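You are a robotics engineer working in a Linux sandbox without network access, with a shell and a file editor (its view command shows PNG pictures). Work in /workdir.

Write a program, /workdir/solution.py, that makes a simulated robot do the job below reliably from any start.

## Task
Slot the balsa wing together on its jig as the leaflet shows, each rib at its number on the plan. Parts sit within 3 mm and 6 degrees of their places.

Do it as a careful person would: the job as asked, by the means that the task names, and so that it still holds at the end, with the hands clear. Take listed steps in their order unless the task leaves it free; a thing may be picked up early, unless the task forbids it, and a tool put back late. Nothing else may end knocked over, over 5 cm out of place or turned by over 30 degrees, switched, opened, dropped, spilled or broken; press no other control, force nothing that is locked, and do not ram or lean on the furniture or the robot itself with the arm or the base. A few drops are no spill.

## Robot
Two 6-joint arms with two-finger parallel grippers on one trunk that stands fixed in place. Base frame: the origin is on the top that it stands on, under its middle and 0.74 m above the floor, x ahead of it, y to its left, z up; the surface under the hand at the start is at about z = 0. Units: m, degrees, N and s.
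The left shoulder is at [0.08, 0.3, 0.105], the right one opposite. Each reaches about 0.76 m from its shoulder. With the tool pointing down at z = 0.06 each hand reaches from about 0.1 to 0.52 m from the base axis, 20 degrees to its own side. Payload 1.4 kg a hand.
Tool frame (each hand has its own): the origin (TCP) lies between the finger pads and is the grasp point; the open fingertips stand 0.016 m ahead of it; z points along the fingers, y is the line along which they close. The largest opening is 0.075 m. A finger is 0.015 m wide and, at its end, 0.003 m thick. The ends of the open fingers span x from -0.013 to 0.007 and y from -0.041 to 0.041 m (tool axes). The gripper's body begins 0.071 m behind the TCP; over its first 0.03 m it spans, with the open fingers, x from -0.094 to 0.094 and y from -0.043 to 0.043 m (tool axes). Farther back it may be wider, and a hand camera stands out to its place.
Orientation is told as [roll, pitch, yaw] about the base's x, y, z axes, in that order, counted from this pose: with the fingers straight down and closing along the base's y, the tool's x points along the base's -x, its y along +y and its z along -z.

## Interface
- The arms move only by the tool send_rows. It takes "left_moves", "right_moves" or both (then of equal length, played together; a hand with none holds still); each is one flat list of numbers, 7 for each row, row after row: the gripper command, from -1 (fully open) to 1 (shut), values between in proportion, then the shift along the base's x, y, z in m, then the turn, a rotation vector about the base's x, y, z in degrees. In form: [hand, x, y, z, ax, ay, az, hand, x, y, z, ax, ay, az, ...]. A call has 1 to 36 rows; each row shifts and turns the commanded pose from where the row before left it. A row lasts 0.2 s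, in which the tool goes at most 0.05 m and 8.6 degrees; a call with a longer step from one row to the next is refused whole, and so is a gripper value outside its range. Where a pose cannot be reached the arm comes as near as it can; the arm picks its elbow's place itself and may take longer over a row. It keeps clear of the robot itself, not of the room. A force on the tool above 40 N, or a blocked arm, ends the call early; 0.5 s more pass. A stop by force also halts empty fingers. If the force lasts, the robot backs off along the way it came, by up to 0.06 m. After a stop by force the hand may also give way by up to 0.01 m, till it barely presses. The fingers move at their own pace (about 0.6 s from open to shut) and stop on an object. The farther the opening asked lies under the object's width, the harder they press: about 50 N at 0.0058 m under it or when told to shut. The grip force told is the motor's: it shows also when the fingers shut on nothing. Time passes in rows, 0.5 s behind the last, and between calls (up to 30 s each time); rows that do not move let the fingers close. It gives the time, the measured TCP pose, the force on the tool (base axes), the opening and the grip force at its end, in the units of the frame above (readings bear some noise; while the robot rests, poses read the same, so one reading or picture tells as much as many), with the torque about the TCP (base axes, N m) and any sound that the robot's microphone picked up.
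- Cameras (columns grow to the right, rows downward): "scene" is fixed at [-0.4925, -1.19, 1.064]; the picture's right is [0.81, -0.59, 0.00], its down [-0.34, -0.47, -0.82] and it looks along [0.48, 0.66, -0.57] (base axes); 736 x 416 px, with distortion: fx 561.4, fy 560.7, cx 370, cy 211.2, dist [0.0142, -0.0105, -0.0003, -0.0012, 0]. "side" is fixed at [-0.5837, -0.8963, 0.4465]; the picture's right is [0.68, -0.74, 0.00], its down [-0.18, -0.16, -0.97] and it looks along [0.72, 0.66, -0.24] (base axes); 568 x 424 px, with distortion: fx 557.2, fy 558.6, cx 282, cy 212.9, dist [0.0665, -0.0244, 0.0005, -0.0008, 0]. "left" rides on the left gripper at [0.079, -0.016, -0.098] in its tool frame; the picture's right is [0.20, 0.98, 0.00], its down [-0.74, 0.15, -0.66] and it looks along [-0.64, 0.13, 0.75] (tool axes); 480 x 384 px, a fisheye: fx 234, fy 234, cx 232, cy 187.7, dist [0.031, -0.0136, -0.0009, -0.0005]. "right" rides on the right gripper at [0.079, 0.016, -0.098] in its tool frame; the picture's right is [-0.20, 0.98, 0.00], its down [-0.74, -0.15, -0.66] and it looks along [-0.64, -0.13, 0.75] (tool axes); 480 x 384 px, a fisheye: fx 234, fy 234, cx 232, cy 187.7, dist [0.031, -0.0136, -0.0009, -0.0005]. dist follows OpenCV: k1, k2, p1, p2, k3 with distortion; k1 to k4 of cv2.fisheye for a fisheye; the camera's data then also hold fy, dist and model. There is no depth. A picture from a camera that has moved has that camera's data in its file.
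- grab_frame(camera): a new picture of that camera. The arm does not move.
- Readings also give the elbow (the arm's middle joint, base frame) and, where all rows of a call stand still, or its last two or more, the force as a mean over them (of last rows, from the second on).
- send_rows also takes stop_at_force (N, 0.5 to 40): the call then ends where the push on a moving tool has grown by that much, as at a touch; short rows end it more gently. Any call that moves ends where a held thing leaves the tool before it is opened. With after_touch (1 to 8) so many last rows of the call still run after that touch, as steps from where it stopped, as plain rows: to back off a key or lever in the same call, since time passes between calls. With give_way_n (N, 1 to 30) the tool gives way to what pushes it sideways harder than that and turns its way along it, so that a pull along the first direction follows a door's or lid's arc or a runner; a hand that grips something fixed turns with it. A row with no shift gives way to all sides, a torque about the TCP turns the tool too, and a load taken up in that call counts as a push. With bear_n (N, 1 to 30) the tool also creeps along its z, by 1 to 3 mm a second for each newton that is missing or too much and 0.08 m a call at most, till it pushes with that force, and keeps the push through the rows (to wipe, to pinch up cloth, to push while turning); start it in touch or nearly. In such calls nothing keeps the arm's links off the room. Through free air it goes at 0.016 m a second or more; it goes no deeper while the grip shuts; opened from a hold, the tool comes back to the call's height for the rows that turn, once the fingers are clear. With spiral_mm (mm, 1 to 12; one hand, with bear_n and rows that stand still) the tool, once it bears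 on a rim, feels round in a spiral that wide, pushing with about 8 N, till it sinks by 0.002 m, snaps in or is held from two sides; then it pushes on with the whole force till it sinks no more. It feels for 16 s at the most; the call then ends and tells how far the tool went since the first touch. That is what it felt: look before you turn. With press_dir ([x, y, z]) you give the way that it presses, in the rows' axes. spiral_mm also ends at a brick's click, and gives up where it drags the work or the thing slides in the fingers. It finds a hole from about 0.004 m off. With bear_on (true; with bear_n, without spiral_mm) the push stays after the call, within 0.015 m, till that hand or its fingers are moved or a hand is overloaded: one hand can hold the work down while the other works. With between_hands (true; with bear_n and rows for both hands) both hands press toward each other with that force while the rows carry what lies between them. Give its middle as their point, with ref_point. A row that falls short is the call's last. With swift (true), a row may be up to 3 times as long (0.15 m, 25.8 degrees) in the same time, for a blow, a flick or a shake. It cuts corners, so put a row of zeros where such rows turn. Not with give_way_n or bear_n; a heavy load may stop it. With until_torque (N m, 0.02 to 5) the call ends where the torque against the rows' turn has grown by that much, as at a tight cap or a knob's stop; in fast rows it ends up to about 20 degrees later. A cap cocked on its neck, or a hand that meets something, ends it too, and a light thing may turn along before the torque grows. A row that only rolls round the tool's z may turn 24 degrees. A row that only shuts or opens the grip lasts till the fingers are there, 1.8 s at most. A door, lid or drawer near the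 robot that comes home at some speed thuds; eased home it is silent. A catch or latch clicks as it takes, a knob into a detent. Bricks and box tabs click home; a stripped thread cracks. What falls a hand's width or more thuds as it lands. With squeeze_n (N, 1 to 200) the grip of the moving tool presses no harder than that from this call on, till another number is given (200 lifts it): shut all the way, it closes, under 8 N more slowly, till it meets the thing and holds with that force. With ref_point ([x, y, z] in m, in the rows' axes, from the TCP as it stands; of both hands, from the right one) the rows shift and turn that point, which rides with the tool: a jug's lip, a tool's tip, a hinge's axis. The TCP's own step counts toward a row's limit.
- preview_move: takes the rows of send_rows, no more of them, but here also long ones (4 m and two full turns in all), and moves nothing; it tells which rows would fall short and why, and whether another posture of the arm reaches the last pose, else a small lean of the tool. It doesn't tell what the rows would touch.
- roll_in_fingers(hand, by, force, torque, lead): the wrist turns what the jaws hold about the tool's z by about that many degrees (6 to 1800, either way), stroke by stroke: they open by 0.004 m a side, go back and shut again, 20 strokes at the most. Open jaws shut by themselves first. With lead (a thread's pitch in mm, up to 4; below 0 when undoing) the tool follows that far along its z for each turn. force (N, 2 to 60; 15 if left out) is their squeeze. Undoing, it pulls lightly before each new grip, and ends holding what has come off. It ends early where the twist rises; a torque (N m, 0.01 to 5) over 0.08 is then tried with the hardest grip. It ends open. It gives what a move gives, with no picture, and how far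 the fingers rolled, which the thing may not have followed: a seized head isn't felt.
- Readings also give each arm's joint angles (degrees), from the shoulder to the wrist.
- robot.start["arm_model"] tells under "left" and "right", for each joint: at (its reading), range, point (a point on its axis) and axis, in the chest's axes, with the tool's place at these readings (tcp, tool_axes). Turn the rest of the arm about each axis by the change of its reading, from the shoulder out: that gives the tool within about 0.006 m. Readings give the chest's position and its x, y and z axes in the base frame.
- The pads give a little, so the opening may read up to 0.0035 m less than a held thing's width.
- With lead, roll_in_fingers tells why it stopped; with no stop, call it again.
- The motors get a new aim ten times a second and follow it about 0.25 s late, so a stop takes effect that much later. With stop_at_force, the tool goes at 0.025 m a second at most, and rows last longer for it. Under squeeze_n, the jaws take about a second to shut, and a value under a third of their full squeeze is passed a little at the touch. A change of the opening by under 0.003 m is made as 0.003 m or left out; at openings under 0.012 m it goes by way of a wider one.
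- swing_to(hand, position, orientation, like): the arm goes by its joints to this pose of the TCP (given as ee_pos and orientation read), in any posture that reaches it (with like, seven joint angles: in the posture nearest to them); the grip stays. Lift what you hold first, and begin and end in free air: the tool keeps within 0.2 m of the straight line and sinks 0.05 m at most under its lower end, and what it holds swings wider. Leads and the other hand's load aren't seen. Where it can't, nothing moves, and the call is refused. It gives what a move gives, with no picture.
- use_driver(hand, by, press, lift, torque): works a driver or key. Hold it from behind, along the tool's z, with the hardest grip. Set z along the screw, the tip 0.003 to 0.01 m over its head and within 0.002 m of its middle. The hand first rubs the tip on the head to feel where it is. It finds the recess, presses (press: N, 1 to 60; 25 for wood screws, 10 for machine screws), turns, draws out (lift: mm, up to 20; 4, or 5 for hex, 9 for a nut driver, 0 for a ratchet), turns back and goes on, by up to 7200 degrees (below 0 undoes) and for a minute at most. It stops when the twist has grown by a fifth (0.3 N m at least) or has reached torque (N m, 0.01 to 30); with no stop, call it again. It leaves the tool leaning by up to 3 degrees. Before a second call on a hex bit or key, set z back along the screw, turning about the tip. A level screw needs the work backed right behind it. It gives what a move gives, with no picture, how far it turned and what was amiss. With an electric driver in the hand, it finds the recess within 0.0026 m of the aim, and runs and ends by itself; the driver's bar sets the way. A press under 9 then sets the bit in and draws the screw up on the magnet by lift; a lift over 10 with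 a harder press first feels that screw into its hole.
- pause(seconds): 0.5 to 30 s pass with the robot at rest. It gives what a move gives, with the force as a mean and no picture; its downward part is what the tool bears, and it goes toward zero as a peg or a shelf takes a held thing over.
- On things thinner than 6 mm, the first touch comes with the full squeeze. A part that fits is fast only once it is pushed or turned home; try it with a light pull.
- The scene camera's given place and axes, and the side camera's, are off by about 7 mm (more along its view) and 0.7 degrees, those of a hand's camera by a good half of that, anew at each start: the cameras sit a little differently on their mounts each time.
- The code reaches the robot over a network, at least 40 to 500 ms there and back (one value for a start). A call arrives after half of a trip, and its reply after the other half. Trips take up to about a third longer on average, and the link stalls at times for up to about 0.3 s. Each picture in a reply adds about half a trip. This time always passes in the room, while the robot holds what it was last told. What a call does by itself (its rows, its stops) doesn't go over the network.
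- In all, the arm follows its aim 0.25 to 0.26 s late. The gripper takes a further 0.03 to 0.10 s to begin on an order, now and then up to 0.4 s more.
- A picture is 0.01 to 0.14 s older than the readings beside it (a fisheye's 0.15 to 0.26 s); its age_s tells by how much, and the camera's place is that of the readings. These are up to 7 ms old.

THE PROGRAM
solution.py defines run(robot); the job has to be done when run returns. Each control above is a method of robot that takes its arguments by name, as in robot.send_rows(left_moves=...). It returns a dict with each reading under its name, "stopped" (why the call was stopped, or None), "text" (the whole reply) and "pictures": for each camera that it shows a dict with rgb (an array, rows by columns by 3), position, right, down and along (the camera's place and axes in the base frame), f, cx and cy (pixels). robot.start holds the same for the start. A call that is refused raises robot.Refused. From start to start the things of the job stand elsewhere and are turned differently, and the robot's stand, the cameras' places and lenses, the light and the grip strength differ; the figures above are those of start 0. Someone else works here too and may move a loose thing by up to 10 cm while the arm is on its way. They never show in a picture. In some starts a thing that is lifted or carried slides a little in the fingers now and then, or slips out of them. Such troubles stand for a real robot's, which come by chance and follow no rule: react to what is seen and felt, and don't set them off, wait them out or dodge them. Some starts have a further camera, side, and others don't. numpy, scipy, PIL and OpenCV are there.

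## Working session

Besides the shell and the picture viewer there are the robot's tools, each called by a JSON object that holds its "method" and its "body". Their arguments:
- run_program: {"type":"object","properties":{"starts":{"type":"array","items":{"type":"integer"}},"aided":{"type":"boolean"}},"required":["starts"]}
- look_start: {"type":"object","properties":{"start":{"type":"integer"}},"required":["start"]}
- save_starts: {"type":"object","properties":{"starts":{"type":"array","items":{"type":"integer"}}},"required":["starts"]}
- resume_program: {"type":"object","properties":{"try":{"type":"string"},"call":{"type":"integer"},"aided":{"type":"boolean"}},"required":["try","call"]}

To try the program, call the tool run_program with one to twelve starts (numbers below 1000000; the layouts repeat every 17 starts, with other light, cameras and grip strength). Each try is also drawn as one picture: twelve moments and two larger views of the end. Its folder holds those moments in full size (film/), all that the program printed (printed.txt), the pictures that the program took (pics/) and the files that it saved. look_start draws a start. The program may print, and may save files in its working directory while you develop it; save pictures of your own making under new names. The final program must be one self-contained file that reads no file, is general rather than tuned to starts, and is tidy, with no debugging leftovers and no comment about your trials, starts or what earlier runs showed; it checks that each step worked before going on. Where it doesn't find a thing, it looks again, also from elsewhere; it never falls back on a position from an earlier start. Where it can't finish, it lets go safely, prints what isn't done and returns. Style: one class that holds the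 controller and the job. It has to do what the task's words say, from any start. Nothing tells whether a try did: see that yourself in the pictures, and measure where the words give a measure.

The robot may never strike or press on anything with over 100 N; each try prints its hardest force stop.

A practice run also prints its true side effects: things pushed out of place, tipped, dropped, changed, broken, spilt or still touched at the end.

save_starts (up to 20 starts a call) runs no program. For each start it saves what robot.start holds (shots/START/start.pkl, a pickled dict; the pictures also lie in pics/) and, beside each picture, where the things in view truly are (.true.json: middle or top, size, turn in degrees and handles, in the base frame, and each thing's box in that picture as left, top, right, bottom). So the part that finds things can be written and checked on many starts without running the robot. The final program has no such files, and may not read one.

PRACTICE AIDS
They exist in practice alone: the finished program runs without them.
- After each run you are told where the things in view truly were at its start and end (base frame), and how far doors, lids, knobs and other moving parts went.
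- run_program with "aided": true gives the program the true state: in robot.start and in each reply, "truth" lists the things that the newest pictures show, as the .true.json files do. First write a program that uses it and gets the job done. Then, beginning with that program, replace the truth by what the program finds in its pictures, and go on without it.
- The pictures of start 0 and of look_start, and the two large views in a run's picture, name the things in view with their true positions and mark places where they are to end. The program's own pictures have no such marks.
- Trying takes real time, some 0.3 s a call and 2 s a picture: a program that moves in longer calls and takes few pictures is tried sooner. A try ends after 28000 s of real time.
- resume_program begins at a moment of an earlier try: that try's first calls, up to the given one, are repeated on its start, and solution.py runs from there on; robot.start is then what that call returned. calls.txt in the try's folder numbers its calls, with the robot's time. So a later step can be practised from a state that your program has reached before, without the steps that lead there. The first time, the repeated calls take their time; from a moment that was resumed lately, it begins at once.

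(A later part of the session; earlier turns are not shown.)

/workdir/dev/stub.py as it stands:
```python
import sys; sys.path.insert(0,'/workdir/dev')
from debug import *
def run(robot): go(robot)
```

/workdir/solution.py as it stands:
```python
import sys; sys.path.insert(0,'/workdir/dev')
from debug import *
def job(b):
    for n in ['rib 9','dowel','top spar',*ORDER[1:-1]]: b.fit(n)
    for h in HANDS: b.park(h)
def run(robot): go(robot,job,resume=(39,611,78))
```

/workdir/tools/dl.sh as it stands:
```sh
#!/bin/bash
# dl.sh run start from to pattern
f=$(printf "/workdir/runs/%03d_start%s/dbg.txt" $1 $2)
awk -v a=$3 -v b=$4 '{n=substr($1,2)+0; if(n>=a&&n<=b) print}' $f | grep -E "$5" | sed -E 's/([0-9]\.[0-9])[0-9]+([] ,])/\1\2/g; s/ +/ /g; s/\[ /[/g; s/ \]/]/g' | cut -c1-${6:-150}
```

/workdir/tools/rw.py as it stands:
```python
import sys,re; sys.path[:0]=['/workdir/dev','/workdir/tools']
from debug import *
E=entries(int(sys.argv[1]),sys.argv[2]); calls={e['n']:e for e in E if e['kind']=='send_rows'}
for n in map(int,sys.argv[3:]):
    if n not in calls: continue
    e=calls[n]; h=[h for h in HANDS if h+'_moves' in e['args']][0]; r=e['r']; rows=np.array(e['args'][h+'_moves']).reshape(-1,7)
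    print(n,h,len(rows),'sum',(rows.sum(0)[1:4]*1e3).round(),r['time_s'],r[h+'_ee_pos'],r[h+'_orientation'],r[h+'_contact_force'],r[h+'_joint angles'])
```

{"method": "resume_program", "body": {"try": "039_start611", "call": 785, "aided": true}}

```text
start 611: the program ran to its end; ended at 1978 s after 96 calls; force stops 0; side effects: none; picture: runs/041_start611/film.png
truly, at the start (base frame, m): number one rib middle [0.388, -0.229, 0.018], turned 180.0 degrees; number two rib middle [0.289, -0.226, 0.018], turned -180.0 degrees; number three rib middle [0.454, -0.224, 0.018], turned 180.0 degrees; number four rib middle [0.223, -0.222, 0.018], turned -180.0 degrees; number five rib middle [0.355, -0.22, 0.018], turned -180.0 degrees; number six rib middle [0.487, -0.217, 0.018], turned -180.0 degrees; number seven rib middle [0.256, -0.215, 0.018], turned -180.0 degrees; number eight rib middle [0.421, -0.213, 0.018], turned -180.0 degrees; number nine rib middle [0.322, -0.211, 0.018], turned -180.0 degrees; main spar middle [0.244, 0.065, 0.019], turned -131.0 degrees; rear spar middle [0.384, 0.341, 0.018], turned 1.0 degrees; trailing edge strip middle [0.38, 0.472, 0.016], turned 6.0 degrees; leading edge dowel middle [0.383, 0.386, 0.016], turned 0.0 degrees; top spar middle [0.383, 0.42, 0.016], turned 0.0 degrees; wing tip block middle [0.428, -0.057, 0.008], turned 179.0 degrees; black gear middle [0.343, -0.41, 0.019], turned -90.0 degrees
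truly, at the end (base frame, m): number one rib middle [0.304, 0.25, 0.024], turned -90.0 degrees; number two rib middle [0.302, 0.21, 0.024], turned -90.0 degrees; number three rib middle [0.3, 0.17, 0.024], turned -90.0 degrees; number four rib middle [0.297, 0.13, 0.024], turned -90.0 degrees; number five rib middle [0.295, 0.09, 0.024], turned -90.0 degrees; number six rib middle [0.293, 0.05, 0.024], turned -90.0 degrees; number seven rib middle [0.291, 0.01, 0.024], turned -90.0 degrees; number eight rib middle [0.289, -0.03, 0.024], turned -90.0 degrees; number nine rib middle [0.287, -0.07, 0.024], turned -90.0 degrees; main spar middle [0.271, 0.087, 0.019], turned -90.0 degrees; rear spar middle [0.317, 0.087, 0.018], turned -90.0 degrees; trailing edge strip middle [0.365, 0.093, 0.016], turned -90.0 degrees; leading edge dowel middle [0.24, 0.094, 0.019], turned -90.0 degrees; top spar middle [0.271, 0.094, 0.033], turned -90.0 degrees; wing tip block middle [0.296, -0.089, 0.02], turned -89.0 degrees; ball bearing middle [0.233, -0.41, 0.017], turned -90.0 degrees
calls 174 sim 1977.5 cpu 22 wall 327
```

```bash
cd /workdir && ./mk && ./mkfinal && cp final.py final_042.py && cp dev/stub.py solution.py && awk 'length>127' final.py | head; wc -l final.py
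```

```text
1836 lines; longest 127
1836 final.py
```

{"method": "run_program", "body": {"starts": [608,611,612,613,614,615,616,617,618,622,628,645], "aided": true}}

```text
start 608: the program ran to its end; ended at 2270 s after 1061 calls; force stops 0; side effects: none; picture: runs/042_start608/film.png
truly, at the start (base frame, m): number one rib middle [0.388, -0.229, 0.018], turned 180.0 degrees; number two rib middle [0.289, -0.226, 0.018], turned -180.0 degrees; number three rib middle [0.454, -0.224, 0.018], turned 180.0 degrees; number four rib middle [0.223, -0.222, 0.018], turned -180.0 degrees; number five rib middle [0.355, -0.22, 0.018], turned -180.0 degrees; number six rib middle [0.487, -0.217, 0.018], turned -180.0 degrees; number seven rib middle [0.256, -0.215, 0.018], turned -180.0 degrees; number eight rib middle [0.421, -0.213, 0.018], turned -180.0 degrees; number nine rib middle [0.322, -0.211, 0.018], turned -180.0 degrees; main spar middle [0.327, 0.186, 0.019], turned -159.0 degrees; rear spar middle [0.381, 0.354, 0.018], turned 0.0 degrees; trailing edge strip middle [0.38, 0.472, 0.016], turned 6.0 degrees; leading edge dowel middle [0.383, 0.386, 0.016], turned 0.0 degrees; top spar middle [0.383, 0.42, 0.016], turned 0.0 degrees; wing tip block middle [0.458, 0.028, 0.008], turned -171.0 degrees; black gear middle [0.343, -0.41, 0.019], turned -90.0 degrees
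truly, at the end (base frame, m): number one rib middle [0.305, 0.25, 0.024], turned -90.0 degrees; number two rib middle [0.302, 0.21, 0.024], turned -90.0 degrees; number three rib middle [0.3, 0.17, 0.024], turned -90.0 degrees; number four rib middle [0.298, 0.13, 0.024], turned -90.0 degrees; number five rib middle [0.296, 0.09, 0.024], turned -90.0 degrees; number six rib middle [0.294, 0.05, 0.024], turned -90.0 degrees; number seven rib middle [0.292, 0.01, 0.024], turned -90.0 degrees; number eight rib middle [0.289, -0.03, 0.024], turned -90.0 degrees; number nine rib middle [0.287, -0.07, 0.024], turned -90.0 degrees; main spar middle [0.271, 0.087, 0.019], turned -90.0 degrees; rear spar middle [0.317, 0.087, 0.018], turned -90.0 degrees; trailing edge strip middle [0.365, 0.093, 0.016], turned -90.0 degrees; leading edge dowel middle [0.24, 0.094, 0.019], turned -90.0 degrees; top spar middle [0.272, 0.094, 0.033], turned -90.0 degrees; wing tip block middle [0.295, -0.089, 0.02], turned -91.0 degrees; ball bearing middle [0.233, -0.41, 0.017], turned -90.0 degrees
the dowel isn't where it was
The wing is slotted together.
calls 1061 sim 2270.1 cpu 264 wall 2699

start 611: the program ran to its end; ended at 1779 s after 810 calls; force stops 0; side effects: none; picture: runs/042_start611/film.png
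truly, at the start (base frame, m): number one rib middle [0.388, -0.229, 0.018], turned 180.0 degrees; number two rib middle [0.289, -0.226, 0.018], turned -180.0 degrees; number three rib middle [0.454, -0.224, 0.018], turned 180.0 degrees; number four rib middle [0.223, -0.222, 0.018], turned -180.0 degrees; number five rib middle [0.355, -0.22, 0.018], turned -180.0 degrees; number six rib middle [0.487, -0.217, 0.018], turned -180.0 degrees; number seven rib middle [0.256, -0.215, 0.018], turned -180.0 degrees; number eight rib middle [0.421, -0.213, 0.018], turned -180.0 degrees; number nine rib middle [0.322, -0.211, 0.018], turned -180.0 degrees; main spar middle [0.244, 0.065, 0.019], turned -131.0 degrees; rear spar middle [0.384, 0.341, 0.018], turned 1.0 degrees; trailing edge strip middle [0.38, 0.472, 0.016], turned 6.0 degrees; leading edge dowel middle [0.383, 0.386, 0.016], turned 0.0 degrees; top spar middle [0.383, 0.42, 0.016], turned 0.0 degrees; wing tip block middle [0.428, -0.057, 0.008], turned 179.0 degrees; black gear middle [0.343, -0.41, 0.019], turned -90.0 degrees
truly, at the end (base frame, m): number one rib middle [0.305, 0.25, 0.024], turned -90.0 degrees; number two rib middle [0.302, 0.21, 0.024], turned -90.0 degrees; number three rib middle [0.3, 0.17, 0.024], turned -90.0 degrees; number four rib middle [0.298, 0.13, 0.024], turned -90.0 degrees; number five rib middle [0.296, 0.09, 0.024], turned -90.0 degrees; number six rib middle [0.293, 0.05, 0.024], turned -90.0 degrees; number seven rib middle [0.291, 0.01, 0.024], turned -90.0 degrees; number eight rib middle [0.289, -0.03, 0.024], turned -90.0 degrees; number nine rib middle [0.286, -0.07, 0.024], turned -90.0 degrees; main spar middle [0.271, 0.087, 0.019], turned -90.0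 degrees; rear spar middle [0.317, 0.087, 0.018], turned -90.0 degrees; trailing edge strip middle [0.365, 0.093, 0.016], turned -90.0 degrees; leading edge dowel middle [0.24, 0.094, 0.019], turned -90.0 degrees; top spar middle [0.271, 0.094, 0.033], turned -90.0 degrees; wing tip block middle [0.296, -0.089, 0.02], turned -89.0 degrees; ball bearing middle [0.233, -0.41, 0.017], turned -90.0 degrees
The wing is slotted together.
calls 810 sim 1778.4 cpu 198 wall 2171

start 612: the program ran to its end; ended at 1527 s after 730 calls; force stops 0; side effects: none; picture: runs/042_start612/film.png
truly, at the start (base frame, m): number one rib middle [0.388, -0.329, 0.018], turned 180.0 degrees; number two rib middle [0.289, -0.326, 0.018], turned -180.0 degrees; number three rib middle [0.454, -0.324, 0.018], turned 180.0 degrees; number four rib middle [0.223, -0.322, 0.018], turned -180.0 degrees; number five rib middle [0.355, -0.32, 0.018], turned -180.0 degrees; number six rib middle [0.487, -0.317, 0.018], turned -180.0 degrees; number seven rib middle [0.256, -0.315, 0.018], turned -180.0 degrees; number eight rib middle [0.421, -0.313, 0.018], turned -180.0 degrees; number nine rib middle [0.322, -0.311, 0.018], turned -180.0 degrees; main spar middle [0.261, 0.022, 0.019], turned 129.0 degrees; rear spar middle [0.381, 0.254, 0.018], turned 0.0 degrees; trailing edge strip middle [0.38, 0.372, 0.016], turned 6.0 degrees; leading edge dowel middle [0.383, 0.286, 0.016], turned 0.0 degrees; top spar middle [0.383, 0.32, 0.016], turned 0.0 degrees; wing tip block middle [0.452, -0.018, 0.008], turned 9.0 degrees; black gear middle [0.343, -0.51, 0.019], turned -90.0 degrees
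truly, at the end (base frame, m): number one rib middle [0.305, 0.15, 0.024], turned -90.0 degrees; number two rib middle [0.302, 0.11, 0.024], turned -90.0 degrees; number three rib middle [0.3, 0.07, 0.024], turned -90.0 degrees; number four rib middle [0.298, 0.03, 0.024], turned -90.0 degrees; number five rib middle [0.296, -0.01, 0.024], turned -90.0 degrees; number six rib middle [0.294, -0.05, 0.024], turned -90.0 degrees; number seven rib middle [0.292, -0.09, 0.024], turned -90.0 degrees; number eight rib middle [0.289, -0.13, 0.024], turned -90.0 degrees; number nine rib middle [0.287, -0.169, 0.024], turned -90.0 degrees; main spar middle [0.271, -0.013, 0.019], turned -90.0 degrees; rear spar middle [0.317, -0.013, 0.018], turned -90.0 degrees; trailing edge strip middle [0.365, -0.007, 0.016], turned -90.0 degrees; leading edge dowel middle [0.24, -0.006, 0.019], turned -90.0 degrees; top spar middle [0.271, -0.006, 0.033], turned -90.0 degrees; wing tip block middle [0.296, -0.189, 0.02], turned -89.0 degrees; ball bearing middle [0.233, -0.51, 0.017], turned -90.0 degrees
the right arm stopped: stopped in row 4 (right hand): the held thing left the tool; the commanded pose is now the measured one
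The wing is slotted together.
calls 730 sim 1526.5 cpu 208 wall 1848

start 613: the program ran to its end; ended at 1688 s after 819 calls; force stops 0; side effects: none; picture: runs/042_start613/film.png
truly, at the start (base frame, m): number one rib middle [0.388, -0.329, 0.018], turned 180.0 degrees; number two rib middle [0.289, -0.326, 0.018], turned -180.0 degrees; number three rib middle [0.454, -0.324, 0.018], turned 180.0 degrees; number four rib middle [0.223, -0.322, 0.018], turned -180.0 degrees; number five rib middle [0.355, -0.32, 0.018], turned -180.0 degrees; number six rib middle [0.487, -0.317, 0.018], turned -180.0 degrees; number seven rib middle [0.256, -0.315, 0.018], turned -180.0 degrees; number eight rib middle [0.421, -0.313, 0.018], turned -180.0 degrees; number nine rib middle [0.322, -0.311, 0.018], turned -180.0 degrees; main spar middle [0.357, 0.058, 0.019], turned -82.0 degrees; rear spar middle [0.381, 0.254, 0.018], turned 0.0 degrees; trailing edge strip middle [0.38, 0.372, 0.016], turned 6.0 degrees; leading edge dowel middle [0.383, 0.286, 0.016], turned 0.0 degrees; top spar middle [0.383, 0.32, 0.016], turned 0.0 degrees; wing tip block middle [0.476, -0.012, 0.008], turned -5.0 degrees; black gear middle [0.343, -0.51, 0.019], turned -90.0 degrees
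truly, at the end (base frame, m): number one rib middle [0.305, 0.15, 0.024], turned -90.0 degrees; number two rib middle [0.303, 0.11, 0.024], turned -90.0 degrees; number three rib middle [0.3, 0.07, 0.024], turned -90.0 degrees; number four rib middle [0.298, 0.03, 0.024], turned -90.0 degrees; number five rib middle [0.296, -0.01, 0.024], turned -90.0 degrees; number six rib middle [0.293, -0.05, 0.024], turned -90.0 degrees; number seven rib middle [0.291, -0.09, 0.024], turned -90.0 degrees; number eight rib middle [0.289, -0.13, 0.024], turned -90.0 degrees; number nine rib middle [0.286, -0.17, 0.024], turned -90.0 degrees; main spar middle [0.271, -0.013, 0.019], turned -90.0 degrees; rear spar middle [0.317, -0.013, 0.018], turned -90.0 degrees; trailing edge strip middle [0.364, -0.007, 0.016], turned -90.0 degrees; leading edge dowel middle [0.24, -0.007, 0.019], turned -90.0 degrees; top spar middle [0.271, -0.008, 0.033], turned -90.0 degrees; wing tip block middle [0.295, -0.189, 0.02], turned -89.0 degrees; brass gear middle [0.288, -0.51, 0.019], turned -90.0 degrees
the tip block isn't where it was
the left arm stopped: stopped in row 5 (left hand): the held thing left the tool; the commanded pose is now the measured one
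the top spar has another side up than it seemed
The wing is slotted together.
calls 819 sim 1687.8 cpu 394 wall 2225

start 614: the program ran to its end; ended at 2128 s after 928 calls; force stops 0; side effects: none; picture: runs/042_start614/film.png
truly, at the start (base frame, m): number one rib middle [0.388, -0.229, 0.018], turned 180.0 degrees; number two rib middle [0.289, -0.226, 0.018], turned -180.0 degrees; number three rib middle [0.454, -0.224, 0.018], turned 180.0 degrees; number four rib middle [0.223, -0.222, 0.018], turned -180.0 degrees; number five rib middle [0.355, -0.22, 0.018], turned -180.0 degrees; number six rib middle [0.487, -0.217, 0.018], turned -180.0 degrees; number seven rib middle [0.256, -0.215, 0.018], turned -180.0 degrees; number eight rib middle [0.421, -0.213, 0.018], turned -180.0 degrees; number nine rib middle [0.322, -0.211, 0.018], turned -180.0 degrees; main spar middle [0.24, 0.111, 0.019], turned -156.0 degrees; rear spar middle [0.381, 0.354, 0.018], turned 0.0 degrees; trailing edge strip middle [0.38, 0.472, 0.016], turned 6.0 degrees; leading edge dowel middle [0.383, 0.386, 0.016], turned 0.0 degrees; top spar middle [0.383, 0.42, 0.016], turned 0.0 degrees; wing tip block middle [0.6, -0.244, 0.008], turned 171.0 degrees; black gear middle [0.343, -0.41, 0.019], turned -90.0 degrees
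truly, at the end (base frame, m): number one rib middle [0.304, 0.25, 0.024], turned -90.0 degrees; number two rib middle [0.302, 0.21, 0.024], turned -90.0 degrees; number three rib middle [0.3, 0.17, 0.024], turned -90.0 degrees; number four rib middle [0.298, 0.13, 0.024], turned -90.0 degrees; number five rib middle [0.296, 0.09, 0.024], turned -90.0 degrees; number six rib middle [0.293, 0.05, 0.024], turned -90.0 degrees; number seven rib middle [0.291, 0.01, 0.024], turned -90.0 degrees; number eight rib middle [0.289, -0.03, 0.024], turned -90.0 degrees; number nine rib middle [0.287, -0.07, 0.024], turned -90.0 degrees; main spar middle [0.271, 0.087, 0.019], turned -90.0 degrees; rear spar middle [0.317, 0.087, 0.018], turned -90.0 degrees; trailing edge strip middle [0.365, 0.093, 0.016], turned -90.0 degrees; leading edge dowel middle [0.24, 0.093, 0.019], turned -90.0 degrees; top spar middle [0.271, 0.093, 0.033], turned -90.0 degrees; wing tip block middle [0.296, -0.089, 0.02], turned -90.0 degrees; output gear middle [0.288, -0.46, 0.026], turned -90.0 degrees
the fingers haven't got the main spar
the right arm stopped: stopped in row 10 (right hand): the held thing left the tool; the commanded pose is now the measured one
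The wing is slotted together.
calls 928 sim 2127.8 cpu 346 wall 2461

start 615: the program ran to its end; ended at 1302 s after 658 calls; force stops 0; side effects: none; picture: runs/042_start615/film.png
truly, at the start (base frame, m): number one rib middle [0.388, -0.329, 0.018], turned 180.0 degrees; number two rib middle [0.289, -0.326, 0.018], turned -180.0 degrees; number three rib middle [0.454, -0.324, 0.018], turned 180.0 degrees; number four rib middle [0.223, -0.322, 0.018], turned -180.0 degrees; number five rib middle [0.355, -0.32, 0.018], turned -180.0 degrees; number six rib middle [0.487, -0.317, 0.018], turned -180.0 degrees; number seven rib middle [0.256, -0.315, 0.018], turned -180.0 degrees; number eight rib middle [0.421, -0.313, 0.018], turned -180.0 degrees; number nine rib middle [0.322, -0.311, 0.018], turned -180.0 degrees; main spar middle [0.381, 0.222, 0.019], turned 0.0 degrees; rear spar middle [0.381, 0.254, 0.018], turned 0.0 degrees; trailing edge strip middle [0.38, 0.372, 0.016], turned 6.0 degrees; leading edge dowel middle [0.383, 0.286, 0.016], turned 0.0 degrees; top spar middle [0.383, 0.32, 0.016], turned 0.0 degrees; wing tip block middle [0.452, -0.12, 0.008], turned 4.0 degrees; black gear middle [0.343, -0.51, 0.019], turned -90.0 degrees
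truly, at the end (base frame, m): number one rib middle [0.305, 0.15, 0.024], turned -90.0 degrees; number two rib middle [0.302, 0.11, 0.024], turned -90.0 degrees; number three rib middle [0.3, 0.07, 0.024], turned -90.0 degrees; number four rib middle [0.298, 0.03, 0.024], turned -90.0 degrees; number five rib middle [0.296, -0.01, 0.024], turned -90.0 degrees; number six rib middle [0.294, -0.05, 0.024], turned -90.0 degrees; number seven rib middle [0.292, -0.09, 0.024], turned -90.0 degrees; number eight rib middle [0.289, -0.13, 0.024], turned -90.0 degrees; number nine rib middle [0.287, -0.17, 0.024], turned -90.0 degrees; main spar middle [0.271, -0.013, 0.019], turned -90.0 degrees; rear spar middle [0.317, -0.013, 0.018], turned -90.0 degrees; trailing edge strip middle [0.365, -0.007, 0.016], turned -90.0 degrees; leading edge dowel middle [0.241, -0.007, 0.019], turned -90.0 degrees; top spar middle [0.271, -0.006, 0.033], turned -90.0 degrees; wing tip block middle [0.295, -0.189, 0.02], turned -90.0 degrees; brass gear middle [0.288, -0.51, 0.019], turned -90.0 degrees
The wing is slotted together.
calls 658 sim 1302.0 cpu 133 wall 1529

start 616: the program ran to its end; ended at 1564 s after 706 calls; force stops 0; side effects: none; picture: runs/042_start616/film.png
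truly, at the start (base frame, m): number one rib middle [0.388, -0.229, 0.018], turned 180.0 degrees; number two rib middle [0.289, -0.226, 0.018], turned -180.0 degrees; number three rib middle [0.454, -0.224, 0.018], turned 180.0 degrees; number four rib middle [0.223, -0.222, 0.018], turned -180.0 degrees; number five rib middle [0.355, -0.22, 0.018], turned -180.0 degrees; number six rib middle [0.487, -0.217, 0.018], turned -180.0 degrees; number seven rib middle [0.256, -0.215, 0.018], turned -180.0 degrees; number eight rib middle [0.421, -0.213, 0.018], turned -180.0 degrees; number nine rib middle [0.322, -0.211, 0.018], turned -180.0 degrees; main spar middle [0.278, 0.097, 0.019], turned 154.0 degrees; rear spar middle [0.381, 0.354, 0.018], turned 0.0 degrees; trailing edge strip middle [0.38, 0.472, 0.016], turned 6.0 degrees; leading edge dowel middle [0.383, 0.386, 0.016], turned 0.0 degrees; top spar middle [0.383, 0.42, 0.016], turned 0.0 degrees; wing tip block middle [0.469, -0.053, 0.008], turned -3.0 degrees; black gear middle [0.343, -0.41, 0.019], turned -90.0 degrees
truly, at the end (base frame, m): number one rib middle [0.304, 0.25, 0.024], turned -90.0 degrees; number two rib middle [0.302, 0.21, 0.024], turned -90.0 degrees; number three rib middle [0.3, 0.17, 0.024], turned -90.0 degrees; number four rib middle [0.298, 0.13, 0.024], turned -90.0 degrees; number five rib middle [0.296, 0.09, 0.024], turned -90.0 degrees; number six rib middle [0.294, 0.05, 0.024], turned -90.0 degrees; number seven rib middle [0.292, 0.01, 0.024], turned -90.0 degrees; number eight rib middle [0.289, -0.03, 0.024], turned -90.0 degrees; number nine rib middle [0.287, -0.07, 0.024], turned -90.0 degrees; main spar middle [0.271, 0.087, 0.019], turned -90.0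 degrees; rear spar middle [0.317, 0.087, 0.018], turned -90.0 degrees; trailing edge strip middle [0.365, 0.093, 0.016], turned -90.0 degrees; leading edge dowel middle [0.24, 0.093, 0.019], turned -90.0 degrees; top spar middle [0.272, 0.092, 0.033], turned -90.0 degrees; wing tip block middle [0.295, -0.089, 0.02], turned -91.0 degrees; ball bearing middle [0.233, -0.41, 0.017], turned -90.0 degrees
The wing is slotted together.
calls 706 sim 1563.5 cpu 162 wall 1839

start 617: the program ran to its end; ended at 1475 s after 684 calls; force stops 0; side effects: none; picture: runs/042_start617/film.png
truly, at the start (base frame, m): number one rib middle [0.388, -0.329, 0.018], turned 180.0 degrees; number two rib middle [0.289, -0.326, 0.018], turned -180.0 degrees; number three rib middle [0.454, -0.324, 0.018], turned 180.0 degrees; number four rib middle [0.223, -0.322, 0.018], turned -180.0 degrees; number five rib middle [0.355, -0.32, 0.018], turned -180.0 degrees; number six rib middle [0.487, -0.317, 0.018], turned -180.0 degrees; number seven rib middle [0.256, -0.315, 0.018], turned -180.0 degrees; number eight rib middle [0.421, -0.313, 0.018], turned -180.0 degrees; number nine rib middle [0.322, -0.311, 0.018], turned -180.0 degrees; main spar middle [0.201, 0.088, 0.018], turned -35.0 degrees; rear spar middle [0.383, 0.239, 0.018], turned 1.0 degrees; trailing edge strip middle [0.38, 0.372, 0.016], turned 6.0 degrees; leading edge dowel middle [0.383, 0.286, 0.016], turned 0.0 degrees; top spar middle [0.383, 0.32, 0.016], turned 0.0 degrees; wing tip block middle [0.456, -0.147, 0.008], turned -14.0 degrees; black gear middle [0.343, -0.51, 0.019], turned -90.0 degrees
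truly, at the end (base frame, m): number one rib middle [0.305, 0.15, 0.024], turned -90.0 degrees; number two rib middle [0.302, 0.11, 0.024], turned -90.0 degrees; number three rib middle [0.3, 0.07, 0.024], turned -90.0 degrees; number four rib middle [0.298, 0.03, 0.024], turned -90.0 degrees; number five rib middle [0.296, -0.01, 0.024], turned -90.0 degrees; number six rib middle [0.293, -0.05, 0.024], turned -90.0 degrees; number seven rib middle [0.291, -0.09, 0.024], turned -90.0 degrees; number eight rib middle [0.289, -0.13, 0.024], turned -90.0 degrees; number nine rib middle [0.287, -0.17, 0.024], turned -90.0 degrees; main spar middle [0.271, -0.013, 0.019], turned -90.0 degrees; rear spar middle [0.317, -0.013, 0.018], turned -90.0 degrees; trailing edge strip middle [0.365, -0.007, 0.016], turned -90.0 degrees; leading edge dowel middle [0.24, -0.006, 0.019], turned -90.0 degrees; top spar middle [0.271, -0.009, 0.033], turned -90.0 degrees; wing tip block middle [0.296, -0.189, 0.02], turned -89.0 degrees; ball bearing middle [0.233, -0.51, 0.017], turned -90.0 degrees
The wing is slotted together.
calls 684 sim 1474.6 cpu 181 wall 1801

start 618: the program ran to its end; ended at 1566 s after 761 calls; force stops 0; side effects: none; picture: runs/042_start618/film.png
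truly, at the start (base frame, m): number one rib middle [0.388, -0.229, 0.018], turned 180.0 degrees; number two rib middle [0.289, -0.226, 0.018], turned -180.0 degrees; number three rib middle [0.454, -0.224, 0.018], turned 180.0 degrees; number four rib middle [0.223, -0.222, 0.018], turned -180.0 degrees; number five rib middle [0.355, -0.22, 0.018], turned -180.0 degrees; number six rib middle [0.487, -0.217, 0.018], turned -180.0 degrees; number seven rib middle [0.256, -0.215, 0.018], turned -180.0 degrees; number eight rib middle [0.421, -0.213, 0.018], turned -180.0 degrees; number nine rib middle [0.322, -0.211, 0.018], turned -180.0 degrees; main spar middle [0.321, 0.02, 0.019], turned 125.0 degrees; rear spar middle [0.381, 0.354, 0.018], turned 0.0 degrees; trailing edge strip middle [0.38, 0.472, 0.016], turned 6.0 degrees; leading edge dowel middle [0.383, 0.386, 0.016], turned 0.0 degrees; top spar middle [0.383, 0.42, 0.016], turned 0.0 degrees; wing tip block middle [0.477, 0.021, 0.008], turned 4.0 degrees; black gear middle [0.343, -0.41, 0.019], turned -90.0 degrees
truly, at the end (base frame, m): number one rib middle [0.304, 0.25, 0.024], turned -90.0 degrees; number two rib middle [0.302, 0.21, 0.024], turned -90.0 degrees; number three rib middle [0.3, 0.17, 0.024], turned -90.0 degrees; number four rib middle [0.298, 0.13, 0.024], turned -90.0 degrees; number five rib middle [0.295, 0.09, 0.024], turned -90.0 degrees; number six rib middle [0.293, 0.05, 0.024], turned -90.0 degrees; number seven rib middle [0.291, 0.01, 0.024], turned -90.0 degrees; number eight rib middle [0.289, -0.03, 0.024], turned -90.0 degrees; number nine rib middle [0.287, -0.07, 0.024], turned -90.0 degrees; main spar middle [0.271, 0.087, 0.019], turned -90.0 degrees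; rear spar middle [0.317, 0.087, 0.018], turned -90.0 degrees; trailing edge strip middle [0.365, 0.093, 0.016], turned -90.0 degrees; leading edge dowel middle [0.24, 0.094, 0.019], turned -90.0 degrees; top spar middle [0.271, 0.093, 0.033], turned -90.0 degrees; wing tip block middle [0.295, -0.089, 0.02], turned -89.0 degrees; ball bearing middle [0.233, -0.41, 0.017], turned -90.0 degrees
The wing is slotted together.
calls 761 sim 1565.7 cpu 169 wall 1827

start 622: the program ran to its end; ended at 1423 s after 732 calls; force stops 0; side effects: none; picture: runs/042_start622/film.png
truly, at the start (base frame, m): number one rib middle [0.388, -0.329, 0.018], turned 180.0 degrees; number two rib middle [0.289, -0.326, 0.018], turned -180.0 degrees; number three rib middle [0.454, -0.324, 0.018], turned 180.0 degrees; number four rib middle [0.223, -0.322, 0.018], turned -180.0 degrees; number five rib middle [0.355, -0.32, 0.018], turned -180.0 degrees; number six rib middle [0.487, -0.317, 0.018], turned -180.0 degrees; number seven rib middle [0.256, -0.315, 0.018], turned -180.0 degrees; number eight rib middle [0.421, -0.313, 0.018], turned -180.0 degrees; number nine rib middle [0.322, -0.311, 0.018], turned -180.0 degrees; main spar middle [0.287, -0.032, 0.019], turned -78.0 degrees; rear spar middle [0.381, 0.254, 0.018], turned 0.0 degrees; trailing edge strip middle [0.38, 0.372, 0.016], turned 6.0 degrees; leading edge dowel middle [0.383, 0.286, 0.016], turned 0.0 degrees; top spar middle [0.383, 0.32, 0.016], turned 0.0 degrees; wing tip block middle [0.598, -0.3, 0.008], turned -89.0 degrees; black gear middle [0.343, -0.51, 0.019], turned -90.0 degrees
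truly, at the end (base frame, m): number one rib middle [0.304, 0.15, 0.024], turned -90.0 degrees; number two rib middle [0.302, 0.11, 0.024], turned -90.0 degrees; number three rib middle [0.3, 0.07, 0.024], turned -90.0 degrees; number four rib middle [0.297, 0.03, 0.024], turned -90.0 degrees; number five rib middle [0.295, -0.01, 0.024], turned -90.0 degrees; number six rib middle [0.293, -0.05, 0.024], turned -90.0 degrees; number seven rib middle [0.291, -0.09, 0.024], turned -90.0 degrees; number eight rib middle [0.288, -0.13, 0.024], turned -90.0 degrees; number nine rib middle [0.286, -0.17, 0.024], turned -90.0 degrees; main spar middle [0.271, -0.013, 0.019], turned -90.0 degrees; rear spar middle [0.317, -0.013, 0.018], turned -90.0 degrees; trailing edge strip middle [0.365, -0.007, 0.016], turned -90.0 degrees; leading edge dowel middle [0.239, -0.007, 0.019], turned -90.0 degrees; top spar middle [0.27, -0.007, 0.033], turned -90.0 degrees; wing tip block middle [0.295, -0.188, 0.02], turned -89.0 degrees; ball bearing middle [0.233, -0.51, 0.017], turned -90.0 degrees
The wing is slotted together.
calls 732 sim 1423.2 cpu 166 wall 1770

start 628: the program ran to its end; ended at 1564 s after 793 calls; force stops 0; side effects: none; picture: runs/042_start628/film.png
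truly, at the start (base frame, m): number one rib middle [0.388, -0.229, 0.018], turned 180.0 degrees; number two rib middle [0.289, -0.226, 0.018], turned -180.0 degrees; number three rib middle [0.454, -0.224, 0.018], turned 180.0 degrees; number four rib middle [0.223, -0.222, 0.018], turned -180.0 degrees; number five rib middle [0.355, -0.22, 0.018], turned -180.0 degrees; number six rib middle [0.487, -0.217, 0.018], turned -180.0 degrees; number seven rib middle [0.256, -0.215, 0.018], turned -180.0 degrees; number eight rib middle [0.421, -0.213, 0.018], turned -180.0 degrees; number nine rib middle [0.322, -0.211, 0.018], turned -180.0 degrees; main spar middle [0.244, 0.065, 0.019], turned -131.0 degrees; rear spar middle [0.384, 0.341, 0.018], turned 1.0 degrees; trailing edge strip middle [0.38, 0.472, 0.016], turned 6.0 degrees; leading edge dowel middle [0.383, 0.386, 0.016], turned 0.0 degrees; top spar middle [0.383, 0.42, 0.016], turned 0.0 degrees; wing tip block middle [0.428, -0.057, 0.008], turned 179.0 degrees; black gear middle [0.343, -0.41, 0.019], turned -90.0 degrees
truly, at the end (base frame, m): number one rib middle [0.304, 0.25, 0.024], turned -90.0 degrees; number two rib middle [0.302, 0.21, 0.024], turned -90.0 degrees; number three rib middle [0.3, 0.17, 0.024], turned -90.0 degrees; number four rib middle [0.297, 0.13, 0.024], turned -90.0 degrees; number five rib middle [0.295, 0.09, 0.024], turned -90.0 degrees; number six rib middle [0.293, 0.05, 0.024], turned -90.0 degrees; number seven rib middle [0.291, 0.01, 0.024], turned -90.0 degrees; number eight rib middle [0.289, -0.03, 0.024], turned -90.0 degrees; number nine rib middle [0.287, -0.07, 0.024], turned -90.0 degrees; main spar middle [0.271, 0.087, 0.019], turned -90.0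 degrees; rear spar middle [0.317, 0.087, 0.018], turned -90.0 degrees; trailing edge strip middle [0.365, 0.093, 0.016], turned -90.0 degrees; leading edge dowel middle [0.24, 0.094, 0.019], turned -90.0 degrees; top spar middle [0.271, 0.093, 0.033], turned -90.0 degrees; wing tip block middle [0.295, -0.089, 0.02], turned -90.0 degrees; ball bearing middle [0.233, -0.41, 0.017], turned -90.0 degrees
The wing is slotted together.
calls 793 sim 1564.3 cpu 192 wall 2036

start 645: the program ran to its end; ended at 1722 s after 828 calls; force stops 0; side effects: none; picture: runs/042_start645/film.png
truly, at the start (base frame, m): number one rib middle [0.388, -0.229, 0.018], turned 180.0 degrees; number two rib middle [0.289, -0.226, 0.018], turned -180.0 degrees; number three rib middle [0.454, -0.224, 0.018], turned 180.0 degrees; number four rib middle [0.223, -0.222, 0.018], turned -180.0 degrees; number five rib middle [0.355, -0.22, 0.018], turned -180.0 degrees; number six rib middle [0.487, -0.217, 0.018], turned -180.0 degrees; number seven rib middle [0.256, -0.215, 0.018], turned -180.0 degrees; number eight rib middle [0.421, -0.213, 0.018], turned -180.0 degrees; number nine rib middle [0.322, -0.211, 0.018], turned -180.0 degrees; main spar middle [0.244, 0.065, 0.019], turned -131.0 degrees; rear spar middle [0.384, 0.341, 0.018], turned 1.0 degrees; trailing edge strip middle [0.38, 0.472, 0.016], turned 6.0 degrees; leading edge dowel middle [0.383, 0.386, 0.016], turned 0.0 degrees; top spar middle [0.383, 0.42, 0.016], turned 0.0 degrees; wing tip block middle [0.428, -0.057, 0.008], turned 179.0 degrees; black gear middle [0.343, -0.41, 0.019], turned -90.0 degrees
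truly, at the end (base frame, m): number one rib middle [0.305, 0.25, 0.024], turned -90.0 degrees; number two rib middle [0.302, 0.21, 0.024], turned -90.0 degrees; number three rib middle [0.3, 0.17, 0.024], turned -90.0 degrees; number four rib middle [0.298, 0.13, 0.024], turned -90.0 degrees; number five rib middle [0.296, 0.09, 0.024], turned -90.0 degrees; number six rib middle [0.293, 0.05, 0.024], turned -90.0 degrees; number seven rib middle [0.291, 0.01, 0.024], turned -90.0 degrees; number eight rib middle [0.289, -0.03, 0.024], turned -90.0 degrees; number nine rib middle [0.287, -0.07, 0.024], turned -90.0 degrees; main spar middle [0.271, 0.087, 0.019], turned -90.0 degrees; rear spar middle [0.317, 0.087, 0.018], turned -90.0 degrees; trailing edge strip middle [0.365, 0.093, 0.016], turned -90.0 degrees; leading edge dowel middle [0.24, 0.094, 0.019], turned -90.0 degrees; top spar middle [0.271, 0.093, 0.033], turned -90.0 degrees; wing tip block middle [0.296, -0.089, 0.02], turned -90.0 degrees; ball bearing middle [0.233, -0.41, 0.017], turned -90.0 degrees
The wing is slotted together.
calls 828 sim 1721.8 cpu 195 wall 2136
```

```bash
cd /workdir && cp final_042.py solution.py && python tools/ev.py 42 2>&1 | cut -c1-150; echo; tools/dl.sh 42 608 560 1061 "lowered|state (dow|top)|plan|TROU|slid" 170 | uniq | head -60
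```

```text
608
   [900-918] dowel [0.24, 0.093, 0.025] -> [0.24, 0.093, 0.019] yaw -90.0 tilt 0
611
   [280-291] rib 2 [0.301, 0.209, 0.028] -> [0.302, 0.21, 0.024] yaw -90.0 tilt 0
612
   [273] STOP stopped in row 4 (right hand): the held thing left the tool; the commanded pose is now the
   [268-284] rib 4 [0.223, -0.322, 0.018] -> [0.217, -0.317, 0.015] yaw 167.0 tilt 90
613
   [520-523] tip block [0.476, -0.012, 0.008] -> [0.486, 0.065, 0.008] yaw -6.0 tilt 0
   [676] STOP stopped in row 5 (left hand): the held thing left the tool; the commanded pose is now the 
   [671-686] top spar [0.383, 0.32, 0.016] -> [0.37, 0.32, 0.017] yaw 0.0 tilt 60
   [734-756] top spar [0.37, 0.32, 0.017] -> [0.438, 0.111, 0.004] yaw -90.0 tilt 0
614
   [56-59] main spar [0.24, 0.111, 0.019] -> [0.242, 0.108, 0.015] yaw -156.0 tilt 90
   [315] STOP stopped in row 10 (right hand): the held thing left the tool; the commanded pose is now th
   [310-326] rib 2 [0.289, -0.226, 0.018] -> [0.247, -0.049, 0.024] yaw -178.0 tilt 0
615
616
617
618
622
628
645

[580] lowered -0.6 probe [0. 0. 0.] part [-0.6 0.0 -0.5 0.2 0.0 0.0] in hand [-0.1 -0.1 0.4 -0.3 0.3 0.1]
[587] plan rib 9 right grip 4 fetch [0 0] 0.0 direct 0.0 None
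[613] lowered -0.3 probe [0. 0. 0.] part [-0.4 0.5 -0.3 0.2 -0.1 -0.0] in hand [0.0 -0.1 0.0 -0.1 0.1 0.0]
[620] plan tip block right grip 6 fetch [0 0] 2.8 direct 2.8 None
[660] lowered 0.9 probe [0. 0. 0.] part [-3.0 1.1 1.3 0.5 1.3 -0.4] in hand [0.2 0.5 0.1 -0.8 -0.2 -1.0]
[688] state dowel [146.0 295.8 -3.1 -0.0 0.1 90.0] 501.7 339.9 truth (array([143.2, 293.5 , -3.3]), 0.0, 0, [0.0, 0.0])
[688] plan dowel left grip 4 fetch [0 0] 0.0 direct 0.0 None
[720] lowered 4.5 probe [0. 0. 0.] part [0. -1.6 4.1 -1.1 0.0 -0.2] in hand [-0.1 -0. -0.2 -0.0 -0.0 -0.0]
[730] lowered 3.9 probe [-0.0 0.1 -0.0] part [0.2 -1.9 3.5 -1.1 -0.5 0.] in hand [-0.1 -0.0 -0.2 -0.5 -0.0 -0.0]
[741] lowered 3.0 probe [-0.0 -0.2 -0.1] part [0.5 -1.9 2.7 -0.9 -0.4 -0.0] in hand [-0.1 -0.0 -0.2 -0.7 -0.0 -0.0]
[743] slid [-0.9 -0.9 0.6 -0.1 -0.2 -0.1] [-0.8, 1.0, 0.5]
[749] state dowel [-0.7 -1. 4.3 -1.8 -1.0 -0.3] 9.8 9.7 truth (array([0.2, 0.5 , 6.7]), -90.0, 2, [0.0, 0.0])
[751] state dowel [-0.1 0.2 5.7 -2.8 -1.0 -0.2] 14.0 11.8 truth (array([0.2, 0.5 , 6.7]), -90.0, 2, [0.0, 0.0])
[751] plan dowel left grip 4 fetch [0 0] 0.0 direct 0.0 None
[771] slid [-0.5 1.4 1.2 -0.3 -0.0 -0.0] [0.6, 0.1, -0.4]
[777] state dowel [0.3 0.0 6.0 -1.7 -0.8 0.4] 11.3 14.1 truth (array([0.2, 1.5 , 6.7]), -90.0, 2, [0.0, 0.0])
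[779] state dowel [0.4 0.6 5.3 -2.5 -1.0 0.0] 12.5 13.3 truth (array([0.2, 1.5 , 6.7]), -90.0, 2, [0.0, 0.0])
[779] plan dowel left grip 4 fetch [0 0] 0.0 direct 0.0 None
[810] lowered 3.6 probe [0. 0. 0.] part [0.5 -0.4 3.3 -0.9 -0.2 -0.0] in hand [-0.1 -0.0 -0.2 -0.1 -0.0 0.1]
[822] lowered 2.5 probe [-0.0 0.2 0.] part [0.1 -0.8 2.2 -0.7 -0.0 0.0] in hand [-0.1 -0.0 -0.1 -0.3 -0.0 0.0]
[824] slid [-1.6 -0.8 1.1 -0.2 -0.2 -0.2] [-1.1, 3.0, -0.9]
[830] state dowel [-1.7 0.5 4.1 -1.7 -0.3 -0.1] 9.4 9.2 truth (array([-0.7, 0.5 , 6.7]), -90.0, 2, [0.0, 0.0])
[832] state dowel [-0.7 1.0 5.6 -2.9 -0.4 -0.6] 14.4 9.1 truth (array([-0.7, 0.5 , 6.7]), -90.0, 2, [0.0, 0.0])
[832] plan dowel left grip 4 fetch [0 0] 0.0 direct 0.0 None
[859] lowered 0.8 probe [0. 0. 0.] part [0.6 -0.2 0.5 -0.7 -0.3 -0.1] in hand [0.0 0.0 -0.0 0.2 -0. -0.1]
[861] slid [-0.1 -0.1 0.3 -0.2 -0.1 0.0] [-1.3, 1.4, 1.1]
[867] state dowel [2.7 0.2 3.0 4.5 -1.7 4.7] 19.9 18.0 truth (array([0.2, 0.5 , 5.7]), -90.0, 2, [0.0, 0.0])
[869] TROUBLE the dowel isn't where it was
[890] cand slide 0.0 1.9 -1.7
[890] cand slide 0.0 1.9 -1.8
[890] cand slide 0.0 1.9 -1.7
[890] cand slide -11.0 1.2 -2.3
[890] cand slide 11.0 1.2 -2.3
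[890] cand slide 0.0 1.9 -1.7
[890] cand slide -8.0 1.9 -4.5
[890] cand slide 8.0 1.9 -4.5
[890] cand slide -11.0 1.2 -2.3
[890] cand slide 11.0 1.2 -2.3
[892] cand slide 1.0 3.1 -2.5
[892] cand slide -1.0 3.1 -2.5
[892] cand slide -6.0 1.5 -1.2
[892] cand slide 6.0 1.5 -1.2
[892] state dowel [0.1 -1.2 6.3 -1.9 -0.0 0.1] 12.1 12.1 truth (array([0.2, 0.5 , 5.7]), -90.0, 2, [0.0, 0.0])
[892] plan dowel left grip 40 fetch [0 0] 0.4 direct 0.4 None
[918] state dowel [-1.6 -2.2 2.4 -0.4 -0.7 -0.2] 5.0 6.2 truth (array([0.2, 0.5 , -0.3]), -90.0, 0, [0.0, 0.0])
[920] state dowel [-0.6 -3.1 2.1 -0.7 -0.9 -0.3] 5.6 5.4 truth (array([0.2, 0.5 , -0.3]), -90.0, 0, [0.0, 0.0])
[920] plan dowel right grip 12 fetch [0 0] 0.4 direct 0.4 None
[947] lowered 0.4 probe [0. 0. 0.] part [-0.6 -5.5 -0.2 -1.6 0.3 0.0] in hand [-0.2 0.0 -0.5 0.4 -0.0 0.]
[949] slid [-0.7 0.2 0.4 -0.6 0.0 0.1] [-0.6, -3.0, -0.8]
[955] state dowel [-0.1 1.1 0.8 -0.8 0.0 -0.2] 3.6 1.5 truth (array([-0.7, 1.5 , -0.3]), -90.0, 0, [0.0, 0.0])
[957] state dowel [-0.1 0.0 1.1 -0.7 0.0 0.0] 3.3 3.4 truth (array([-0.7, 1.5 , -0.3]), -90.0, 0, [0.0, 0.0])
[957] plan dowel right grip 48 fetch [0 0] 0.8 direct 0.8 None
[970] slid [-1.7 0.6 0.2 -0.9 -0.1 -0.0] [-2.3, -6.1, 0.0]
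[976] state dowel [0.1 -0.3 -0.2 0.2 -0.0 0.2] 1.3 1.3 truth (array([-0.7, 1.5 , -0.3]), -90.0, 0, [0.0, 0.0])
[995] state top spar [114.7 329.9 -16.0 0.1 -0.1 90.0] 498.6 392.9 truth (array([112. , 327.5, -16.3]), 0.0, 0, [0.0, 0.0])
[995] plan top spar left grip 4 fetch [0 0] 0.0 direct 0.0 None
[1019] lowered -0.7 probe [0. 0. 0.] part [0.3 1.6 -0.6 0.1 -0.0 0.0] in hand [0.0 0.0 0.2 0.3 -0.7 0.0]
[1021] slid [0.0 4.7 0.2 -0.8 0.1 0.1] [-2.3, 3.2, -0.7]
[1027] state top spar [1.3 1.2 -0.0 -0.3 -4.4 -0.0] 2.2 4.9 truth (array([1. , 1.5, 0.7]), -90.0, 0, [0.0, 0.0])
[1029] state top spar [1.0 0.8 0.2 -0.1 -3.9 0.1] 1.8 4.0 truth (array([1. , 1.5, 0.7]), -90.0, 0, [0.0, 0.0])
```

```bash
cd /workdir && for s in 617 616 613; do echo == $s; n=$(grep 'plan top' runs/042_start$s/dbg.txt | tail -1 | sed -E 's/^\[([0-9]+).*/\1/'); tools/dl.sh 42 $s $n 2000 "lowered|state top|TROU|slid|held|down" 130 | uniq | tail -9; done; echo; tools/dl.sh 42 613 660 700 "plan|TROU|gap|steer|state top" 150; python tools/rw.py 42 613 673 674 675 676; echo; tools/dl.sh 42 614 48 62 "plan|TROU|gap|steer|state|shows" 150;  grep -h "state top" runs/0{21,22,31,32,42}_*/dbg.txt | grep -v "\-16.3" | uniq | sed -E 's/.*array\(\[[^,]*, *([^,]*),.*/\1/' | sort -n | uniq -c | tr '\n' ';'
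```

```text
== 617
[644] down 5.8 [0.2 -0.8 5.6 0.1 -0.0 -0.0] lean [0.0 -0.2 0.] 0.9
[645] down 2.3 [-0.0 0.6 2.2 0.3 0.2 0.0] lean [0.1 -0.5 -0.0] -0.8
[646] down -1.1 [0.4 0.9 -0.0 0.4 0.1 0.0] lean [-0.1 -1.0 -0.0] 4.8
[647] down -3.4 [0.7 1.3 -0.6 0.0 -0.1 0.0] lean [-0.4 -1.7 -0.0] 10.7
[647] lowered -0.6 probe [0. 0. 0.] part [0.7 1.3 -0.5 0.0 -0.1 0.0] in hand [-0.1 -0.0 -0.1 -0.0 -0.1 0.0]
[648] down -1.1 [0.3 0.9 0.1 0.2 0.0 0.0] lean [-0.6 -2.1 -0.0] 2.3
[649] slid [0.1 2.8 -0.0 -1.1 0.0 0.1] [-1.9, 3.1, 2.8]
[655] state top spar [0.8 -0.6 0.0 -0.4 -2.4 -0.1] 2.1 2.0 truth (array([0. , -1.5, 0.7]), -90.0, 0, [0.0, 0.0])
[657] state top spar [0.9 -1.9 -0.1 -0.1 -2.0 -0.0] 2.3 2.8 truth (array([0. , -1.5, 0.7]), -90.0, 0, [0.0, 0.0])
== 616
[664] down 5.2 [-0.3 0.3 4.6 0.2 0.3 0.1] lean [1.3 -0.3 0.1] -1.6
[665] down 1.3 [0.5 0.5 -0.1 0.1 0.1 0.2] lean [1.0 -0.6 0.0] 0.0
[666] down -3.4 [-0.0 -0.6 -1.3 0.0 0.0 -0.0] lean [1.0 -0.3 0.0] 4.9
[667] down -4.6 [0.3 0.1 -1.7 0.1 -0.1 0.2] lean [0.8 -0.3 -0.0] 10.2
[667] lowered -1.8 probe [0. 0. 0.] part [0.3 0.1 -1.7 0.1 -0.1 0.2] in hand [0.2 0.0 0.2 0.3 0.0 -0.0]
[668] down -2.3 [0.2 -0.1 -1.2 -0. -0.0 0.0] lean [0.7 -0.3 -0.1] 6.0
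[669] slid [1.0 3.4 -0.2 -0.8 -0.1 0.2] [-1.3, 1.7, 2.0]
[675] state top spar [0.7 0.1 0.1 -0.4 -2.3 -0.0] 1.7 2.0 truth (array([1. , -0.5, 0.7]), -90.0, 0, [0.0, 0.0])
[677] state top spar [0.6 -1.3 0.0 -0.0 -2.4 0.1] 1.8 1.8 truth (array([1. , -0.5, 0.7]), -90.0, 0, [0.0, 0.0])
== 613
[778] down 2.6 [0.6 -0.7 3. -0.2 -0.1 0.0] lean [0.6 1.2 0.4] 0.2
[779] down -0.3 [0.4 0.0 0.5 -0.1 -0.0 0.0] lean [0.3 1.1 0.3] 0.2
[780] down -2.8 [-0.6 -0.2 -1.1 -0.1 -0.0 -0.0] lean [0.6 1.3 0.4] -0.2
[781] down -4.4 [-0.5 0.2 -1.6 -0.1 -0.0 -0.0] lean [0.9 1.1 0.4] 8.9
[781] lowered -1.7 probe [0. 0. 0.] part [-0.5 0.1 -1.7 -0.1 -0.0 -0.0] in hand [0.3 0.0 0.4 0.5 -1.3 -0.1]
[782] down -2.2 [0.4 -0.5 -1.0 -0.2 -0.1 0.] lean [0.7 1.4 0.4] 0.7
[783] slid [-0.6 5.3 0.8 -0.3 -0.3 -0.0] [-1.6, 3.3, -1.8]
[789] state top spar [0.9 0.4 0.1 -0.3 -3.7 -0.2] 1.9 2.1 truth (array([0. , -0.5, 0.7]), -90.0, 0, [0.0, 0.0])
[792] state top spar [0.9 0.2 0. -0.3 -3.4 -0.2] 1.9 2.5 truth (array([0. , -0.5, 0.7]), -90.0, 0, [0.0, 0.0])

[663] state top spar [115.0 329.9 -16.0 0.7 -0.7 90.0] 498.8 462.7 truth (array([112. , 327.5, -16.3]), 0.0, 0, [0.0, 0.0])
[663] plan top spar left grip 3 fetch [0 0] 0.2 direct 0.2 None
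[668] steer [1.7 -1.1 3.1 -0.1 0.1 0.2] aim [0.0 0.1 0. -0.0 0.0 -0.0] trim [-2.2 -2.0 0.4 -0.2 -0.0 -0.0] -1.4
[671] steer [0.4 0.4 0.8 0.0 0.0 -0.0] aim [0.0 0.0 -0.0 -0.3 0.0 0.0] trim [-2.5 -2.0 -0.2 -0.1 -0.0 0.1] 0.5
[673] gap 5.3
[676] TROUBLE the left arm stopped: stopped in row 5 (left hand): the held thing left the tool; the commanded pose is now the measured one
[680] TROUBLE the left arm stopped: stopped in row 5 (left hand): the held thing left the tool; the commanded pose is now the measured one
673 left 4 sum [0. 0. 0.] 1348.7 [0.4, 0.3201, 0.0275] [1.1, -7.9, -2.9] [-0.5, -0.2, 0.1] [-2.5, 20.4, 0.0, 102.1, 49.6, 90.3, -5.4]
674 left 7 sum [-2.  0. 19.] 1350.7 [0.4, 0.3193, 0.0468] [1.1, -7.8, -3.0] [-2.4, -0.6, -0.7] [-2.4, 19.3, 0.0, 99.1, 53.8, 90.4, -5.3]
675 left 2 sum [ 1.  0. 23.] 1351.7 [0.4015, 0.3196, 0.0666] [1.0, -8.0, -2.9] [0.8, 0.3, -2.1] [-2.5, 18.4, 0.0, 95.6, 58.0, 90.3, -5.4]
676 left 22 sum [-123. -345.    4.] 1353.4 [0.3726, 0.3022, 0.126] [3.4, -26.5, -7.4] [-1.9, 1.0, -1.2] [0.6, -6.2, 0.0, 111.6, 47.8, 90.4, -6.1]

[51] state main spar [-27.6 22.8 -0.0 -0.4 -0.3 -65.5] 229.4 23.0 truth (array([-31. , 25. , -0.0]), -156.0, 0, [0.0, 0.0])
[51] plan main spar left grip 4 fetch [0 0] 0.0 direct 0.0 None
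[56] shows main spar 58 57 189 0 1997
[56] steer [-1.5 3.8 1.2 -0. -0.0 0.2] aim [0.0 0.2 -0. -0.3 -0.0 -0.1] trim [0.1 -2.6 -0.5 0.0 0.0 -0.2] -0.5
[59] shows main spar 20 25 174 0 2861
[59] steer [-0.0 0.8 1.8 0.1 -0.0 -0.2] aim [0.0 0.0 -0.0 -0.0 -0.0 -0.] trim [0.4 -2.5 -1.8 -0.0 0. 0.0] 0.6
[61] gap 0.6
[61] TROUBLE the fingers haven't got the main spar
      2 -1.5;      5 -0.5;     29 0.5;     30 1.5;      1 118.5;      1 327.5;
```

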